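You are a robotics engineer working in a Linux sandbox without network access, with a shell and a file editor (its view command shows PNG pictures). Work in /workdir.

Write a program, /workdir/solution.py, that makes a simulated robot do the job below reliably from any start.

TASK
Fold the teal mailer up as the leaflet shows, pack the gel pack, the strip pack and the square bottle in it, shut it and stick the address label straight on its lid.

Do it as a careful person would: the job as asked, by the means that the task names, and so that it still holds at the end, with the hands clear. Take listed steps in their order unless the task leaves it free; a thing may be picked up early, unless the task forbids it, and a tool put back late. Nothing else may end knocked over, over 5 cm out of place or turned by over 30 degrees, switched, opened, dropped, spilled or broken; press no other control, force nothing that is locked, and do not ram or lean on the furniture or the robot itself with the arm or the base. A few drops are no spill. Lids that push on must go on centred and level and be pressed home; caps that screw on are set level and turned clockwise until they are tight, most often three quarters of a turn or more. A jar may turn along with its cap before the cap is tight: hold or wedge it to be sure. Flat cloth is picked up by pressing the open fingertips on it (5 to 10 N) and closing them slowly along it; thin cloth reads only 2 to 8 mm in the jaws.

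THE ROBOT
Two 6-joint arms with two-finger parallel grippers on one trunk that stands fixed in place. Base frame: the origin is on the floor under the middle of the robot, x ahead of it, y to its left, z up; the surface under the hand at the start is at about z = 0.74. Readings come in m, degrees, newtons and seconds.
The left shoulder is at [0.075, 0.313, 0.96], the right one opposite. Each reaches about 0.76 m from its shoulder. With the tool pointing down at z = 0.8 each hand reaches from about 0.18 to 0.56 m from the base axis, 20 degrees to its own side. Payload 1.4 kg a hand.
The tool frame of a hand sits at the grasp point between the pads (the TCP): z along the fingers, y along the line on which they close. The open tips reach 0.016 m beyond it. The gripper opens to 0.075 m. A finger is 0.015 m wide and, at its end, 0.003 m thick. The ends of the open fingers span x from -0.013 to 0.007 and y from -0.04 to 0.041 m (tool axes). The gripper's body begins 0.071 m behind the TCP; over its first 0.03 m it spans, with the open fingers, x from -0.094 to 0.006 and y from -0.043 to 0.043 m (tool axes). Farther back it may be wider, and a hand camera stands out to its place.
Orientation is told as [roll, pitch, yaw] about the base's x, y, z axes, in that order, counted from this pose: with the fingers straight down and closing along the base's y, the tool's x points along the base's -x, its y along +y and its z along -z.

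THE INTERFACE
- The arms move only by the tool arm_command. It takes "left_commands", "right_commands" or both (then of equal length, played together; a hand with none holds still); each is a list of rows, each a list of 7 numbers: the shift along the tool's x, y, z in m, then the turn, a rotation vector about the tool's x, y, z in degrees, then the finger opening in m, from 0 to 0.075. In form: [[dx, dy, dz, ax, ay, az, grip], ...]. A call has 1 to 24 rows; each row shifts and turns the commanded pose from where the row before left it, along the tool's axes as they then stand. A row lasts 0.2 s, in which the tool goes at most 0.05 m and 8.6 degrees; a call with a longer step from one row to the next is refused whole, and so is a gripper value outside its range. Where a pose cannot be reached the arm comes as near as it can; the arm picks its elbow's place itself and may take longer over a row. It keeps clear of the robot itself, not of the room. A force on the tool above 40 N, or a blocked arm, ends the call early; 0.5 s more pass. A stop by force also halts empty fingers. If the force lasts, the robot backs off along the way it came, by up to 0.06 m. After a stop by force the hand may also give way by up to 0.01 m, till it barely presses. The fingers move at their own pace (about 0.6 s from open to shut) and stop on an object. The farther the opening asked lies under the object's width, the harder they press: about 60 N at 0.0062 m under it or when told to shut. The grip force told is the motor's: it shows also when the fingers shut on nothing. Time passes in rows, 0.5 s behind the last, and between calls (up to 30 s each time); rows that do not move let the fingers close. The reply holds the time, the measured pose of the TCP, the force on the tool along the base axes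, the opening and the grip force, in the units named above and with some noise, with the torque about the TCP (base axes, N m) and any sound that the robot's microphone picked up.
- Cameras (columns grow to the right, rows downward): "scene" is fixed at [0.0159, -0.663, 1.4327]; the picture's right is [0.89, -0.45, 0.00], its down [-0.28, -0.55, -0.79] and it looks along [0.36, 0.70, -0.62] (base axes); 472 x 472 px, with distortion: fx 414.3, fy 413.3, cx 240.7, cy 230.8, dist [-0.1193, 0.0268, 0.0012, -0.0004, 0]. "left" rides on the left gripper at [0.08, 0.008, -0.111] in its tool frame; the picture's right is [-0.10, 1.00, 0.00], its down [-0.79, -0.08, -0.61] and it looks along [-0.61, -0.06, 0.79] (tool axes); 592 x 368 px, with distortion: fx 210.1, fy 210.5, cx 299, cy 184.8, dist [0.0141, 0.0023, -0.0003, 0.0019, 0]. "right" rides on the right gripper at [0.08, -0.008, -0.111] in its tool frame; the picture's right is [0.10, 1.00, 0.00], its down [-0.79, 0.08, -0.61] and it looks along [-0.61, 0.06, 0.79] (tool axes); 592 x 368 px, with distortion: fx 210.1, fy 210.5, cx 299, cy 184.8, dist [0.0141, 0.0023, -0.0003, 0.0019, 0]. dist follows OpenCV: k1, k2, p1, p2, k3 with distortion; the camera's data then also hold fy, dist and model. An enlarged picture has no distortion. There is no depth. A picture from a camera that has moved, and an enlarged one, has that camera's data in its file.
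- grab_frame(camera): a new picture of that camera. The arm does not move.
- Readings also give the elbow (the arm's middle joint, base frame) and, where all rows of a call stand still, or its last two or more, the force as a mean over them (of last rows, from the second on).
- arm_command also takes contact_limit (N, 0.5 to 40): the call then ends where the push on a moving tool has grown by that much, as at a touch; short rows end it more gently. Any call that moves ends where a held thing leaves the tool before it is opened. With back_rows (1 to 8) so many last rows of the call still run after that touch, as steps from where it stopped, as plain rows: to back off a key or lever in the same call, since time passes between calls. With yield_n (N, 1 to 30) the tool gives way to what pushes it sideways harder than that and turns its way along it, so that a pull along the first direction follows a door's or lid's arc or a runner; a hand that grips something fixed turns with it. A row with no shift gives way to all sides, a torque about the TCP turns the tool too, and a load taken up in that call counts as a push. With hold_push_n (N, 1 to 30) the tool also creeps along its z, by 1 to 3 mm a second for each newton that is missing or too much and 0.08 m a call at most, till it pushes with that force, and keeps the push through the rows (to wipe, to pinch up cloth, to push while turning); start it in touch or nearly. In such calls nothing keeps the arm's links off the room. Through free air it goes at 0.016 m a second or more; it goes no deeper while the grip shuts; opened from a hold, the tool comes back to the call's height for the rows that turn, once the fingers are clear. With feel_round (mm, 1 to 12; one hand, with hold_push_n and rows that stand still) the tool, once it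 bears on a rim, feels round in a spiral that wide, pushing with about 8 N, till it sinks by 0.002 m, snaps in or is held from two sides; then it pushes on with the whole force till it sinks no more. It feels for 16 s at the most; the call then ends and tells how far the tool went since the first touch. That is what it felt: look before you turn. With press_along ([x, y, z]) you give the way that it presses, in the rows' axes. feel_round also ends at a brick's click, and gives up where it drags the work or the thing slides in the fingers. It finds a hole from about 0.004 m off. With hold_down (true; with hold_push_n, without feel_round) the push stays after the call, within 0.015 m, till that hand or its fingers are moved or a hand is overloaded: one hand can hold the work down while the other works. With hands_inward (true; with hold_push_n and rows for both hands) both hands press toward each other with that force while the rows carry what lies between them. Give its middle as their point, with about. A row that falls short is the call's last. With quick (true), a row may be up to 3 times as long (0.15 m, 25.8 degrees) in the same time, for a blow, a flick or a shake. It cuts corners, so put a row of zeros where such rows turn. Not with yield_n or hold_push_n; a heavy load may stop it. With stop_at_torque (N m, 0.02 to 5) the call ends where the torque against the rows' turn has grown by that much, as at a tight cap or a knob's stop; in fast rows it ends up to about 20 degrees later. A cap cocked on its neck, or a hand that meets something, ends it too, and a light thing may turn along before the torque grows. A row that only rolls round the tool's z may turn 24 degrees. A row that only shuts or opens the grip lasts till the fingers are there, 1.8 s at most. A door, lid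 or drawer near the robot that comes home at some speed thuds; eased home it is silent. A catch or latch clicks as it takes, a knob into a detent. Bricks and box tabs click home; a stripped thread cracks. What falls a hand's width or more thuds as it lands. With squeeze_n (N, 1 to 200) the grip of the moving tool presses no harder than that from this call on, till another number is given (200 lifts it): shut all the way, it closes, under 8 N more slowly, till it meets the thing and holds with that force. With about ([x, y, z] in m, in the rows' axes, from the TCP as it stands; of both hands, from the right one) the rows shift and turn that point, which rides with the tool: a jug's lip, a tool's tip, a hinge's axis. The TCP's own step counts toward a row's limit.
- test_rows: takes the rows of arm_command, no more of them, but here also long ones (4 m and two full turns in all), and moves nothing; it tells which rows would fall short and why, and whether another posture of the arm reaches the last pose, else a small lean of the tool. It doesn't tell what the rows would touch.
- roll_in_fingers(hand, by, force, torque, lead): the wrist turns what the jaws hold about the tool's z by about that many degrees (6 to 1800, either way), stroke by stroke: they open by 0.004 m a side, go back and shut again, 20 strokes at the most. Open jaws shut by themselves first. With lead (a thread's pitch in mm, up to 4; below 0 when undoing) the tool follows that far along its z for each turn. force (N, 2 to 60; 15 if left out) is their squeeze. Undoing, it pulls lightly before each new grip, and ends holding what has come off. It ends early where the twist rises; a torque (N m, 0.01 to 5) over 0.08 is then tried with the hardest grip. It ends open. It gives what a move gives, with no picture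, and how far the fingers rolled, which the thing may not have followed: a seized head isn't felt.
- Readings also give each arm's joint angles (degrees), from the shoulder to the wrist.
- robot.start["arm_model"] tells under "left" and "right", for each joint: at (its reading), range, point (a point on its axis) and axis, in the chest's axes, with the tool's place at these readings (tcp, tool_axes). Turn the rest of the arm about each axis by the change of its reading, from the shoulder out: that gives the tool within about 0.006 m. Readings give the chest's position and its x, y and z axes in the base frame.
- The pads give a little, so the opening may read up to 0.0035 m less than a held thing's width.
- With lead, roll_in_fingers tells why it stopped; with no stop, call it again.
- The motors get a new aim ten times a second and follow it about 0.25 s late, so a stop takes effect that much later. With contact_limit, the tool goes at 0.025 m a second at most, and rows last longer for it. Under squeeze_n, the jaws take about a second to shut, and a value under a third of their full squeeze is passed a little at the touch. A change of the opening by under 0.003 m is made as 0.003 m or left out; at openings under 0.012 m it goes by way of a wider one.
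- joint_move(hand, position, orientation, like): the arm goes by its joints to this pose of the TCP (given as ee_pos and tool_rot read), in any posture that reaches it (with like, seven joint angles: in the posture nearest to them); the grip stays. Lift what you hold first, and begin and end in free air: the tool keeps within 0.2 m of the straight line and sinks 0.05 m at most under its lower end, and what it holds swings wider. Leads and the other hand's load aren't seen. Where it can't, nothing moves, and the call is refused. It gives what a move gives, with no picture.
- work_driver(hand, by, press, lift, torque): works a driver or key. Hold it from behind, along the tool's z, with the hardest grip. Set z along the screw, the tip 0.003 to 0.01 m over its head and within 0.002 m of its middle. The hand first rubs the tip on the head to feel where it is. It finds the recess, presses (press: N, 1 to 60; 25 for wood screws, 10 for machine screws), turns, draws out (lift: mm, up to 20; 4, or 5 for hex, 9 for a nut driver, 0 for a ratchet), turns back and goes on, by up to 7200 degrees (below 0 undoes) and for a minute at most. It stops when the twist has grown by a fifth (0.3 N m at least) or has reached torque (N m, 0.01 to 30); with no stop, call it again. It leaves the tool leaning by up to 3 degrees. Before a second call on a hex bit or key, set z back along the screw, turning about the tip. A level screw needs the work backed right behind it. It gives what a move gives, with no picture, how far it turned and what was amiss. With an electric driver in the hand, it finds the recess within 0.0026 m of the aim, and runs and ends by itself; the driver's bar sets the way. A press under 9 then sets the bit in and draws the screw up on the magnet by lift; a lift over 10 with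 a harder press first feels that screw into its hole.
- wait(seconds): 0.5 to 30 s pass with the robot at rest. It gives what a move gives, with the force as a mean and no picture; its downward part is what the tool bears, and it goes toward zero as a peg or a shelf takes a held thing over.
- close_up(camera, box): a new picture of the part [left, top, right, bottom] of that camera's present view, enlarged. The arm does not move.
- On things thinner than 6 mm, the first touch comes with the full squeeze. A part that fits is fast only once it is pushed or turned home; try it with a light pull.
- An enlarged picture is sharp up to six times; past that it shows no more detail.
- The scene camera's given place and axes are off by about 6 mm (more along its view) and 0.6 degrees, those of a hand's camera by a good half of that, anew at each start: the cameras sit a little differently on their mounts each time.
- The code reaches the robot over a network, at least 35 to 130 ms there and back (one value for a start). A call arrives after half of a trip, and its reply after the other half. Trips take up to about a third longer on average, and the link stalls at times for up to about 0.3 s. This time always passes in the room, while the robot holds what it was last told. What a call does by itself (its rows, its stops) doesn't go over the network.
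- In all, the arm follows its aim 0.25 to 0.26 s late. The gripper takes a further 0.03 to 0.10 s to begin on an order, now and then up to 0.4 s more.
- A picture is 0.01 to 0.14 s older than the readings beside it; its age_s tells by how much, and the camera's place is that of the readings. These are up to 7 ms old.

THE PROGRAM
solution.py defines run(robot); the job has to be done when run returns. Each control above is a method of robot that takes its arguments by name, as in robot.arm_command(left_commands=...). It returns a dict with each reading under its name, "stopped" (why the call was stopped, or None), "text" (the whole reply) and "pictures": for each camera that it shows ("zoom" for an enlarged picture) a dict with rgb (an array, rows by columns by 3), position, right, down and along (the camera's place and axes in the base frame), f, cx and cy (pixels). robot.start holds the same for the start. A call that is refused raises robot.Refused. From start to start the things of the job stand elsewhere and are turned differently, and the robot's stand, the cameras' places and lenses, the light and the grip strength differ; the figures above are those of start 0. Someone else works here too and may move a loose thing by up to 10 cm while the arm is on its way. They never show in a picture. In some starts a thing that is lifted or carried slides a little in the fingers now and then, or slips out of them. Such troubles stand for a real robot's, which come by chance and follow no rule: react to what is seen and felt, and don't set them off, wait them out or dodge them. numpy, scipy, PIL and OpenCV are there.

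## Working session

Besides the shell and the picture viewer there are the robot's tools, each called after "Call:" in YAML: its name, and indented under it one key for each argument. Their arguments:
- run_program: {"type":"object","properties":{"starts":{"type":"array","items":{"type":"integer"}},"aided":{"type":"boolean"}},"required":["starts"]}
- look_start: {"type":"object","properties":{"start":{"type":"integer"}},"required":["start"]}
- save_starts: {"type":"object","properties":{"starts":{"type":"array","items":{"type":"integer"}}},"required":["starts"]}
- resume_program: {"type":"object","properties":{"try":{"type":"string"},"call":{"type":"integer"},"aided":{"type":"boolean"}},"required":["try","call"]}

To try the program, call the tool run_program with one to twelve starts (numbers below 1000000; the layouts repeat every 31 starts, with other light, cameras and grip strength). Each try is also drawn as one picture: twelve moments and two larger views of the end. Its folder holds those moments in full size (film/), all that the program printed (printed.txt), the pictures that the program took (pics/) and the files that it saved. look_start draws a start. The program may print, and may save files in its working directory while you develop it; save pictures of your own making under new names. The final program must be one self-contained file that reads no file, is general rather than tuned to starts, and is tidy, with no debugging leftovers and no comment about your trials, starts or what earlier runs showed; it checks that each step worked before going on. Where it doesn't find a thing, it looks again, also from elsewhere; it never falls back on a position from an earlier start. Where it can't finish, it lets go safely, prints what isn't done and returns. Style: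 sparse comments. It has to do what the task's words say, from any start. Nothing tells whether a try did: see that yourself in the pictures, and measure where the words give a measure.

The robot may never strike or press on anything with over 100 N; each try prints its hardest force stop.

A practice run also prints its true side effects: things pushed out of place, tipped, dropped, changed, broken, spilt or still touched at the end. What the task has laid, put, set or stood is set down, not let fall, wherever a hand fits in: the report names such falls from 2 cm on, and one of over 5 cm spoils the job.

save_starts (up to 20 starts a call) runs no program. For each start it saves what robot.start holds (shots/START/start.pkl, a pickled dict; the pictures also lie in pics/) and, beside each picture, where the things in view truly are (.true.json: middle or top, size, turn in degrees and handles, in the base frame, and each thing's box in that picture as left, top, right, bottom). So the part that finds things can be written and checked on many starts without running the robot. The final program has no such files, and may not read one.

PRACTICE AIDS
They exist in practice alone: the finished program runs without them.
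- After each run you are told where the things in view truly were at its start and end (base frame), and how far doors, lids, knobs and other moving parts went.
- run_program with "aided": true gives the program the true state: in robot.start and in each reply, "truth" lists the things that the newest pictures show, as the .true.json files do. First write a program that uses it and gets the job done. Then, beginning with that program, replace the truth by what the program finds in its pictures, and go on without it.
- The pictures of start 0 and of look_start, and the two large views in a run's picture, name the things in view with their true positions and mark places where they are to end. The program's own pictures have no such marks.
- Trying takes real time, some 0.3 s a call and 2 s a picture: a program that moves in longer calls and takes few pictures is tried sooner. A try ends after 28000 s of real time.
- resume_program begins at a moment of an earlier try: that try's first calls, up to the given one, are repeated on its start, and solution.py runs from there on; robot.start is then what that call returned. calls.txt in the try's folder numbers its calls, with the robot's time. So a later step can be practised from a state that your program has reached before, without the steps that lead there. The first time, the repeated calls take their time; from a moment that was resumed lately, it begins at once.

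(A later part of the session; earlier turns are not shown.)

Call:
run_program:
  starts: [6,37,68,7,38,69]
  aided: true

```text
start 6: the program ran to its end; ended at 98 s after 58 calls; force stops 0; side effects: none; picture: runs/030_start6/film.png
truly, at the start (base frame, m): teal mailer middle [0.43, -0.059, 0.741], turned -93.0 degrees; gel pack middle [0.517, 0.254, 0.748], turned 119.0 degrees; teal mailer inside top [0.434, -0.059, 0.743], turned -93.0 degrees; strip pack middle [0.413, 0.264, 0.748], turned 61.0 degrees; square bottle middle [0.606, 0.359, 0.755], turned 9.0 degrees; address label middle [0.503, -0.371, 0.815], turned -95.0 degrees; teal mailer right front ear middle [0.343, -0.173, 0.741], turned to -0.0 degrees (shut 90.0, open 0.0); teal mailer front wall middle [0.348, -0.055, 0.741], turned to -0.0 degrees (shut 90.0, open 0.0); teal mailer right outer wall middle [0.424, -0.186, 0.741], turned to -0.0 degrees (shut 90.0, open 0.0); teal mailer right wall top middle [0.422, -0.218, 0.741], turned to 0.0 degrees (shut 90.0, open 0.0); teal mailer right inner wall middle [0.421, -0.25, 0.741], turned to 0.0 degrees (shut 90.0, open 0.0); teal mailer left front ear middle [0.354, 0.064, 0.741], turned to -0.0 degrees (shut 90.0, open 0.0); teal mailer right back ear middle [0.506, -0.181, 0.741], turned to 0.0 degrees (shut 90.0, open 0.0); teal mailer back wall middle [0.513, -0.063, 0.741], turned to -0.0 degrees (shut 90.0, open 0.0); teal mailer left outer wall middle [0.436, 0.069, 0.741], turned to -0.0 degrees (shut 90.0, open 0.0); teal mailer left wall top middle [0.438, 0.101, 0.741], turned to 0.0 degrees (shut 90.0, open 0.0)
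truly, at the end (base frame, m): teal mailer middle [0.434, -0.06, 0.742], turned -93.0 degrees; gel pack middle [0.517, 0.254, 0.748], turned 119.0 degrees; teal mailer inside top [0.438, -0.06, 0.743], turned -93.0 degrees; strip pack middle [0.413, 0.264, 0.748], turned 61.0 degrees; square bottle middle [0.606, 0.359, 0.755], turned 9.0 degrees; address label middle [0.504, -0.371, 0.815], turned -95.0 degrees; teal mailer right front ear middle [0.347, -0.175, 0.742], turned to 0.0 degrees (shut 90.0, open 0.0); teal mailer right inner wall middle [0.426, -0.251, 0.742], turned to -0.0 degrees (shut 90.0, open 0.0); teal mailer right wall top middle [0.427, -0.22, 0.742], turned to -0.0 degrees (shut 90.0, open 0.0); teal mailer right outer wall middle [0.428, -0.187, 0.742], turned to 0.0 degrees (shut 90.0, open 0.0); teal mailer left inner wall middle [0.442, 0.132, 0.742], turned to 0.0 degrees (shut 90.0, open 0.0); label feeder middle [0.54, -0.374, 0.777], turned -95.0 degrees; teal mailer left front ear middle [0.358, 0.062, 0.742], turned to 0.0 degrees (shut 90.0, open 0.0); teal mailer front wall middle [0.351, -0.056, 0.742], turned to 0.0 degrees (shut 90.0, open 0.0); teal mailer right back ear middle [0.51, -0.182, 0.742], turned to 0.0 degrees (shut 90.0, open 0.0); teal mailer left wall top middle [0.441, 0.1, 0.742], turned to -0.0 degrees (shut 90.0, open 0.0)
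truly, parts that move: teal mailer right front ear turns from 90 (shut) to 0 (open) degrees: -0 at the start, -0 to -0 on the way, 0 at the end; teal mailer front wall turns from 90 (shut) to 0 (open) degrees: -0 at the start, -0 to -0 on the way, 0 at the end; teal mailer right outer wall turns from 90 (shut) to 0 (open) degrees: -0 at the start, -0 to -0 on the way, 0 at the end; teal mailer right wall top turns from 90 (shut) to 0 (open) degrees: 0 at the start, 0 to 0 on the way, -0 at the end; teal mailer right inner wall turns from 90 (shut) to 0 (open) degrees: 0 at the start, 0 to 0 on the way, -0 at the end; teal mailer left front ear turns from 90 (shut) to 0 (open) degrees: -0 at the start, -0 to -0 on the way, 0 at the end; teal mailer right back ear turns from 90 (shut) to 0 (open) degrees: 0 at the start, 0 to 0 on the way, 0 at the end; teal mailer back wall turns from 90 (shut) to 0 (open) degrees: -0 at the start, -0 to -0 on the way, 0 at the end

start 37: the program ran to its end; ended at 101 s after 58 calls; force stops 0; side effects: none; picture: runs/030_start37/film.png
truly, at the start (base frame, m): teal mailer middle [0.43, -0.059, 0.741], turned -93.0 degrees; gel pack middle [0.517, 0.254, 0.748], turned 119.0 degrees; teal mailer inside top [0.434, -0.059, 0.743], turned -93.0 degrees; strip pack middle [0.413, 0.264, 0.748], turned 61.0 degrees; square bottle middle [0.606, 0.359, 0.755], turned 9.0 degrees; address label middle [0.503, -0.371, 0.815], turned -95.0 degrees; manifold lid middle [0.443, 0.724, 0.765], turned -90.0 degrees; label feeder middle [0.54, -0.374, 0.777], turned -95.0 degrees; teal mailer right inner wall middle [0.421, -0.25, 0.741], turned to 0.0 degrees (shut 90.0, open 0.0); teal mailer right wall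 top middle [0.422, -0.218, 0.741], turned to 0.0 degrees (shut 90.0, open 0.0); teal mailer right front ear middle [0.343, -0.173, 0.741], turned to -0.0 degrees (shut 90.0, open 0.0); teal mailer right outer wall middle [0.424, -0.186, 0.741], turned to -0.0 degrees (shut 90.0, open 0.0); stopcock holder middle [0.55, 0.74, 0.748], turned -90.0 degrees; teal mailer right back ear middle [0.506, -0.181, 0.741], turned to 0.0 degrees (shut 90.0, open 0.0)
truly, at the end (base frame, m): teal mailer middle [0.433, -0.059, 0.741], turned -93.0 degrees; gel pack middle [0.517, 0.254, 0.748], turned 119.0 degrees; teal mailer inside top [0.437, -0.059, 0.743], turned -93.0 degrees; strip pack middle [0.413, 0.264, 0.748], turned 61.0 degrees; square bottle middle [0.606, 0.359, 0.755], turned 9.0 degrees; address label middle [0.504, -0.371, 0.815], turned -95.0 degrees; teal mailer right front ear middle [0.346, -0.174, 0.742], turned to 0.0 degrees (shut 90.0, open 0.0); teal mailer right inner wall middle [0.424, -0.251, 0.742], turned to -0.0 degrees (shut 90.0, open 0.0); teal mailer right wall top middle [0.426, -0.219, 0.742], turned to -0.0 degrees (shut 90.0, open 0.0); teal mailer right outer wall middle [0.427, -0.187, 0.742], turned to 0.0 degrees (shut 90.0, open 0.0); teal mailer left inner wall middle [0.442, 0.132, 0.742], turned to 0.0 degrees (shut 90.0, open 0.0); label feeder middle [0.54, -0.374, 0.777], turned -95.0 degrees; teal mailer front wall middle [0.35, -0.055, 0.742], turned to 0.0 degrees (shut 90.0, open 0.0); teal mailer left front ear middle [0.357, 0.063, 0.742], turned to 0.0 degrees (shut 90.0, open 0.0); teal mailer right back ear middle [0.509, -0.181, 0.742], turned to 0.0 degrees (shut 90.0, open 0.0); teal mailer left wall top middle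 [0.44, 0.101, 0.742], turned to -0.0 degrees (shut 90.0, open 0.0)
truly, parts that move: teal mailer right inner wall turns from 90 (shut) to 0 (open) degrees: 0 at the start, 0 to 0 on the way, -0 at the end; teal mailer right wall top turns from 90 (shut) to 0 (open) degrees: 0 at the start, 0 to 0 on the way, -0 at the end; teal mailer right front ear turns from 90 (shut) to 0 (open) degrees: -0 at the start, -0 to -0 on the way, 0 at the end; teal mailer right outer wall turns from 90 (shut) to 0 (open) degrees: -0 at the start, -0 to -0 on the way, 0 at the end; teal mailer right back ear turns from 90 (shut) to 0 (open) degrees: 0 at the start, 0 to 0 on the way, 0 at the end; teal mailer left inner wall turns from 90 (shut) to 0 (open) degrees: 0 at the start, 0 to 0 on the way, 0 at the end; teal mailer left front ear turns from 90 (shut) to 0 (open) degrees: -0 at the start, -0 to -0 on the way, 0 at the end; teal mailer left wall top turns from 90 (shut) to 0 (open) degrees: 0 at the start, 0 to 0 on the way, -0 at the end

start 68: the program ran to its end; ended at 98 s after 58 calls; force stops 1, the hardest at 40 N; side effects: none; picture: runs/030_start68/film.png
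truly, at the start (base frame, m): teal mailer middle [0.43, -0.058, 0.741], turned -93.0 degrees; gel pack middle [0.517, 0.254, 0.748], turned 119.0 degrees; teal mailer inside top [0.434, -0.059, 0.743], turned -93.0 degrees; strip pack middle [0.413, 0.264, 0.748], turned 61.0 degrees; square bottle middle [0.606, 0.359, 0.755], turned 9.0 degrees; address label middle [0.504, -0.37, 0.815], turned -95.0 degrees; teal mailer right inner wall middle [0.421, -0.25, 0.741], turned to 0.0 degrees (shut 90.0, open 0.0); label feeder middle [0.54, -0.374, 0.777], turned -95.0 degrees; teal mailer right wall top middle [0.422, -0.218, 0.741], turned to 0.0 degrees (shut 90.0, open 0.0); teal mailer right front ear middle [0.343, -0.173, 0.741], turned to -0.0 degrees (shut 90.0, open 0.0); teal mailer right outer wall middle [0.424, -0.186, 0.741], turned to -0.0 degrees (shut 90.0, open 0.0); manifold lid middle [0.443, 0.724, 0.765], turned -90.0 degrees; teal mailer right back ear middle [0.506, -0.181, 0.741], turned to 0.0 degrees (shut 90.0, open 0.0)
truly, at the end (base frame, m): teal mailer middle [0.435, -0.06, 0.742], turned -93.0 degrees; gel pack middle [0.517, 0.254, 0.748], turned 119.0 degrees; teal mailer inside top [0.439, -0.061, 0.743], turned -93.0 degrees; strip pack middle [0.413, 0.264, 0.748], turned 61.0 degrees; square bottle middle [0.606, 0.359, 0.755], turned 9.0 degrees; address label middle [0.504, -0.37, 0.815], turned -95.0 degrees; teal mailer right front ear middle [0.348, -0.175, 0.742], turned to 0.0 degrees (shut 90.0, open 0.0); teal mailer right inner wall middle [0.426, -0.252, 0.742], turned to -0.0 degrees (shut 90.0, open 0.0); teal mailer right wall top middle [0.427, -0.22, 0.742], turned to -0.0 degrees (shut 90.0, open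 0.0); teal mailer right outer wall middle [0.429, -0.188, 0.742], turned to 0.0 degrees (shut 90.0, open 0.0); teal mailer left inner wall middle [0.444, 0.131, 0.742], turned to -0.0 degrees (shut 90.0, open 0.0); label feeder middle [0.541, -0.374, 0.777], turned -95.0 degrees; teal mailer front wall middle [0.352, -0.057, 0.742], turned to 0.0 degrees (shut 90.0, open 0.0); teal mailer right back ear middle [0.511, -0.183, 0.742], turned to 0.0 degrees (shut 90.0, open 0.0); teal mailer left front ear middle [0.359, 0.062, 0.742], turned to 0.0 degrees (shut 90.0, open 0.0); teal mailer left wall top middle [0.442, 0.099, 0.742], turned to -0.0 degrees (shut 90.0, open 0.0)
truly, parts that move: teal mailer right inner wall turns from 90 (shut) to 0 (open) degrees: 0 at the start, 0 to 0 on the way, -0 at the end; teal mailer right wall top turns from 90 (shut) to 0 (open) degrees: 0 at the start, 0 to 0 on the way, -0 at the end; teal mailer right front ear turns from 90 (shut) to 0 (open) degrees: -0 at the start, -0 to -0 on the way, 0 at the end; teal mailer right outer wall turns from 90 (shut) to 0 (open) degrees: -0 at the start, -0 to -0 on the way, 0 at the end; teal mailer right back ear turns from 90 (shut) to 0 (open) degrees: 0 at the start, 0 to 0 on the way, 0 at the end; teal mailer left inner wall turns from 90 (shut) to 0 (open) degrees: 0 at the start, 0 to 0 on the way, -0 at the end; teal mailer left front ear turns from 90 (shut) to 0 (open) degrees: -0 at the start, -0 to -0 on the way, 0 at the end; teal mailer left wall top turns from 90 (shut) to 0 (open) degrees: 0 at the start, 0 to 0 on the way, -0 at the end

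start 7: the program ran to its end; ended at 96 s after 58 calls; force stops 1, the hardest at 40 N; side effects: none; picture: runs/030_start7/film.png
truly, at the start (base frame, m): teal mailer middle [0.366, -0.105, 0.742], turned -28.0 degrees; gel pack middle [0.497, 0.347, 0.748], turned 65.0 degrees; teal mailer inside top [0.368, -0.102, 0.743], turned -28.0 degrees; strip pack middle [0.275, 0.154, 0.748], turned 10.0 degrees; square bottle middle [0.325, 0.263, 0.755], turned 125.0 degrees; address label middle [0.476, -0.406, 0.815], turned -72.0 degrees; teal mailer front wall middle [0.328, -0.178, 0.742], turned to -0.0 degrees (shut 90.0, open 0.0); teal mailer left outer wall middle [0.254, -0.046, 0.742], turned to -0.1 degrees (shut 90.0, open 0.0); teal mailer left front ear middle [0.223, -0.122, 0.742], turned to -0.0 degrees (shut 90.0, open 0.0); teal mailer back wall middle [0.405, -0.032, 0.742], turned to -0.1 degrees (shut 90.0, open 0.0); teal mailer left wall top middle [0.225, -0.03, 0.742], turned to -0.0 degrees (shut 90.0, open 0.0); teal mailer left back ear middle [0.3, 0.022, 0.742], turned to -0.0 degrees (shut 90.0, open 0.0); teal mailer left inner wall middle [0.197, -0.016, 0.741], turned to -0.0 degrees (shut 90.0, open 0.0); teal mailer right outer wall middle [0.479, -0.165, 0.742], turned to -0.0 degrees (shut 90.0, open 0.0); teal mailer right front ear middle [0.433, -0.233, 0.742], turned to -0.0 degrees (shut 90.0, open 0.0); teal mailer lid middle [0.444, 0.04, 0.742], turned to -0.0 degrees (shut 90.0, open 0.0)
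truly, at the end (base frame, m): teal mailer middle [0.37, -0.097, 0.741], turned -26.0 degrees; gel pack middle [0.497, 0.347, 0.748], turned 65.0 degrees; teal mailer inside top [0.372, -0.094, 0.743], turned -26.0 degrees; strip pack middle [0.275, 0.154, 0.748], turned 10.0 degrees; square bottle middle [0.325, 0.263, 0.755], turned 125.0 degrees; address label middle [0.476, -0.406, 0.815], turned -72.0 degrees; teal mailer front wall middle [0.334, -0.172, 0.742], turned to 0.0 degrees (shut 90.0, open 0.0); teal mailer right front ear middle [0.441, -0.223, 0.742], turned to 0.0 degrees (shut 90.0, open 0.0); teal mailer left front ear middle [0.228, -0.119, 0.742], turned to 0.0 degrees (shut 90.0, open 0.0); teal mailer left lid wing middle [0.345, 0.098, 0.742], turned to 0.0 degrees (shut 90.0, open 0.0); label feeder middle [0.512, -0.395, 0.777], turned -72.0 degrees; teal mailer right outer wall middle [0.485, -0.153, 0.742], turned to 0.0 degrees (shut 90.0, open 0.0); teal mailer tuck flap middle [0.476, 0.12, 0.742], turned to -0.0 degrees (shut 90.0, open 0.0); teal mailer right wall top middle [0.514, -0.167, 0.742], turned to -0.0 degrees (shut 90.0, open 0.0); teal mailer left outer wall middle [0.255, -0.042, 0.742], turned to 0.1 degrees (shut 90.0, open 0.0); teal mailer left back ear middle [0.299, 0.028, 0.742], turned to 0.0 degrees (shut 90.0, open 0.0)
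truly, parts that move: teal mailer front wall turns from 90 (shut) to 0 (open) degrees: -0 at the start, -0 to -0 on the way, 0 at the end; teal mailer left outer wall turns from 90 (shut) to 0 (open) degrees: -0.1 at the start, -0.1 to 0.1 on the way, 0.1 at the end; teal mailer left front ear turns from 90 (shut) to 0 (open) degrees: -0 at the start, -0 to -0 on the way, 0 at the end; teal mailer back wall turns from 90 (shut) to 0 (open) degrees: -0.1 at the start, -0.1 to 0.6 on the way, -0 at the end; teal mailer left wall top turns from 90 (shut) to 0 (open) degrees: -0 at the start, -0 to -0 on the way, -0 at the end; teal mailer left back ear turns from 90 (shut) to 0 (open) degrees: -0 at the start, -0 to -0 on the way, 0 at the end; teal mailer left inner wall turns from 90 (shut) to 0 (open) degrees: -0 at the start, -0 to -0 on the way, -0 at the end; teal mailer right outer wall turns from 90 (shut) to 0 (open) degrees: -0 at the start, -0 to 0.2 on the way, 0 at the end

start 38: the program ran to its end; ended at 100 s after 58 calls; force stops 1, the hardest at 40 N; side effects: none; picture: runs/030_start38/film.png
truly, at the start (base frame, m): teal mailer middle [0.366, -0.105, 0.742], turned -28.0 degrees; gel pack middle [0.497, 0.347, 0.748], turned 65.0 degrees; teal mailer inside top [0.368, -0.102, 0.743], turned -28.0 degrees; strip pack middle [0.275, 0.154, 0.748], turned 10.0 degrees; square bottle middle [0.325, 0.263, 0.755], turned 125.0 degrees; address label middle [0.476, -0.406, 0.815], turned -72.0 degrees; teal mailer front wall middle [0.328, -0.179, 0.742], turned to -0.0 degrees (shut 90.0, open 0.0); teal mailer left front ear middle [0.223, -0.122, 0.742], turned to -0.0 degrees (shut 90.0, open 0.0); teal mailer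 left lid wing middle [0.348, 0.091, 0.742], turned to 0.0 degrees (shut 90.0, open 0.0); teal mailer left outer wall middle [0.254, -0.046, 0.742], turned to -0.1 degrees (shut 90.0, open 0.0); teal mailer left wall top middle [0.225, -0.03, 0.742], turned to -0.0 degrees (shut 90.0, open 0.0); teal mailer back wall middle [0.405, -0.032, 0.742], turned to -0.1 degrees (shut 90.0, open 0.0); teal mailer tuck flap middle [0.48, 0.108, 0.742], turned to 0.0 degrees (shut 90.0, open 0.0); teal mailer left back ear middle [0.3, 0.022, 0.742], turned to -0.0 degrees (shut 90.0, open 0.0); teal mailer left inner wall middle [0.197, -0.016, 0.741], turned to -0.0 degrees (shut 90.0, open 0.0); teal mailer right front ear middle [0.433, -0.233, 0.742], turned to -0.0 degrees (shut 90.0, open 0.0)
truly, at the end (base frame, m): teal mailer middle [0.371, -0.098, 0.741], turned -25.0 degrees; gel pack middle [0.497, 0.347, 0.748], turned 65.0 degrees; teal mailer inside top [0.373, -0.095, 0.743], turned -25.0 degrees; strip pack middle [0.275, 0.154, 0.748], turned 10.0 degrees; square bottle middle [0.325, 0.263, 0.755], turned 125.0 degrees; address label middle [0.476, -0.406, 0.815], turned -72.0 degrees; teal mailer front wall middle [0.336, -0.173, 0.742], turned to 1.1 degrees (shut 90.0, open 0.0); teal mailer right front ear middle [0.444, -0.223, 0.742], turned to 0.0 degrees (shut 90.0, open 0.0); teal mailer left front ear middle [0.229, -0.122, 0.742], turned to 0.0 degrees (shut 90.0, open 0.0); teal mailer left lid wing middle [0.344, 0.097, 0.742], turned to 0.0 degrees (shut 90.0, open 0.0); label feeder middle [0.512, -0.395, 0.777], turned -72.0 degrees; teal mailer tuck flap middle [0.475, 0.121, 0.742], turned to 1.1 degrees (shut 90.0, open 0.0); teal mailer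 right outer wall middle [0.487, -0.153, 0.742], turned to 0.1 degrees (shut 90.0, open 0.0); teal mailer right wall top middle [0.516, -0.167, 0.742], turned to -0.0 degrees (shut 90.0, open 0.0); teal mailer left back ear middle [0.299, 0.026, 0.742], turned to 0.0 degrees (shut 90.0, open 0.0); teal mailer left outer wall middle [0.256, -0.044, 0.742], turned to 0.2 degrees (shut 90.0, open 0.0)
truly, parts that move: teal mailer front wall turns from 90 (shut) to 0 (open) degrees: -0 at the start, -0 to 1.1 on the way, 1.1 at the end; teal mailer left front ear turns from 90 (shut) to 0 (open) degrees: -0 at the start, -0 to -0 on the way, 0 at the end; teal mailer left lid wing turns from 90 (shut) to 0 (open) degrees: 0 at the start, 0 to 0 on the way, 0 at the end; teal mailer left outer wall turns from 90 (shut) to 0 (open) degrees: -0.1 at the start, -0.1 to 0.2 on the way, 0.2 at the end; teal mailer left wall top turns from 90 (shut) to 0 (open) degrees: -0 at the start, -0 to -0 on the way, -0 at the end; teal mailer back wall turns from 90 (shut) to 0 (open) degrees: -0.1 at the start, -0.1 to 0.4 on the way, 0 at the end; teal mailer tuck flap turns from 90 (shut) to 0 (open) degrees: 0 at the start, 0 to 1.1 on the way, 1.1 at the end; teal mailer left back ear turns from 90 (shut) to 0 (open) degrees: -0 at the start, -0 to -0 on the way, 0 at the end

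start 69: the program ran to its end; ended at 102 s after 58 calls; force stops 0; side effects: none; picture: runs/030_start69/film.png
truly, at the start (base frame, m): teal mailer middle [0.366, -0.105, 0.742], turned -28.0 degrees; gel pack middle [0.497, 0.347, 0.748], turned 65.0 degrees; teal mailer inside top [0.368, -0.102, 0.743], turned -28.0 degrees; strip pack middle [0.275, 0.154, 0.748], turned 10.0 degrees; square bottle middle [0.325, 0.263, 0.755], turned 125.0 degrees; address label middle [0.476, -0.406, 0.815], turned -72.0 degrees; teal mailer front wall middle [0.328, -0.179, 0.742], turned to -0.0 degrees (shut 90.0, open 0.0); teal mailer left front ear middle [0.223, -0.122, 0.742], turned to -0.0 degrees (shut 90.0, open 0.0); teal mailer left outer wall middle [0.254, -0.046, 0.742], turned to -0.1 degrees (shut 90.0, open 0.0); teal mailer left wall top middle [0.225, -0.03, 0.742], turned to -0.0 degrees (shut 90.0, open 0.0); teal mailer back wall middle [0.405, -0.032, 0.742], turned to -0.1 degrees (shut 90.0, open 0.0); teal mailer left back ear middle [0.3, 0.022, 0.742], turned to -0.0 degrees (shut 90.0, open 0.0); teal mailer left inner wall middle [0.197, -0.016, 0.741], turned to -0.0 degrees (shut 90.0, open 0.0); teal mailer right front ear middle [0.433, -0.233, 0.742], turned to -0.0 degrees (shut 90.0, open 0.0); teal mailer right outer wall middle [0.479, -0.165, 0.742], turned to -0.0 degrees (shut 90.0, open 0.0); teal mailer left lid wing middle [0.348, 0.091, 0.742], turned to 0.0 degrees (shut 90.0, open 0.0)
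truly, at the end (base frame, m): teal mailer middle [0.372, -0.099, 0.742], turned -27.0 degrees; gel pack middle [0.497, 0.347, 0.748], turned 65.0 degrees; teal mailer inside top [0.373, -0.095, 0.743], turned -27.0 degrees; strip pack middle [0.275, 0.154, 0.748], turned 10.0 degrees; square bottle middle [0.325, 0.263, 0.755], turned 125.0 degrees; address label middle [0.476, -0.406, 0.815], turned -72.0 degrees; teal mailer front wall middle [0.333, -0.172, 0.742], turned to 0.0 degrees (shut 90.0, open 0.0); teal mailer right front ear middle [0.439, -0.226, 0.742], turned to 0.0 degrees (shut 90.0, open 0.0); teal mailer left front ear middle [0.229, -0.117, 0.742], turned to 0.0 degrees (shut 90.0, open 0.0); teal mailer left lid wing middle [0.352, 0.097, 0.742], turned to 0.0 degrees (shut 90.0, open 0.0); label feeder middle [0.512, -0.395, 0.777], turned -72.0 degrees; teal mailer right outer wall middle [0.485, -0.158, 0.742], turned to 0.0 degrees (shut 90.0, open 0.0); teal mailer tuck flap middle [0.483, 0.116, 0.742], turned to -0.0 degrees (shut 90.0, open 0.0); teal mailer right wall top middle [0.513, -0.173, 0.742], turned to -0.0 degrees (shut 90.0, open 0.0); teal mailer left back ear middle [0.304, 0.028, 0.742], turned to 0.0 degrees (shut 90.0, open 0.0); teal mailer left outer wall middle [0.258, -0.04, 0.742], turned to 0.0 degrees (shut 90.0, open 0.0)
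truly, parts that move: teal mailer front wall turns from 90 (shut) to 0 (open) degrees: -0 at the start, -0 to -0 on the way, 0 at the end; teal mailer left front ear turns from 90 (shut) to 0 (open) degrees: -0 at the start, -0 to -0 on the way, 0 at the end; teal mailer left outer wall turns from 90 (shut) to 0 (open) degrees: -0.1 at the start, -0.1 to 0 on the way, 0 at the end; teal mailer left wall top turns from 90 (shut) to 0 (open) degrees: -0 at the start, -0 to -0 on the way, -0 at the end; teal mailer back wall turns from 90 (shut) to 0 (open) degrees: -0.1 at the start, -0.1 to 0 on the way, -0 at the end; teal mailer left back ear turns from 90 (shut) to 0 (open) degrees: -0 at the start, -0 to -0 on the way, 0 at the end; teal mailer left inner wall turns from 90 (shut) to 0 (open) degrees: -0 at the start, -0 to -0 on the way, -0 at the end; teal mailer right front ear turns from 90 (shut) to 0 (open) degrees: -0 at the start, -0 to -0 on the way, 0 at the end
```

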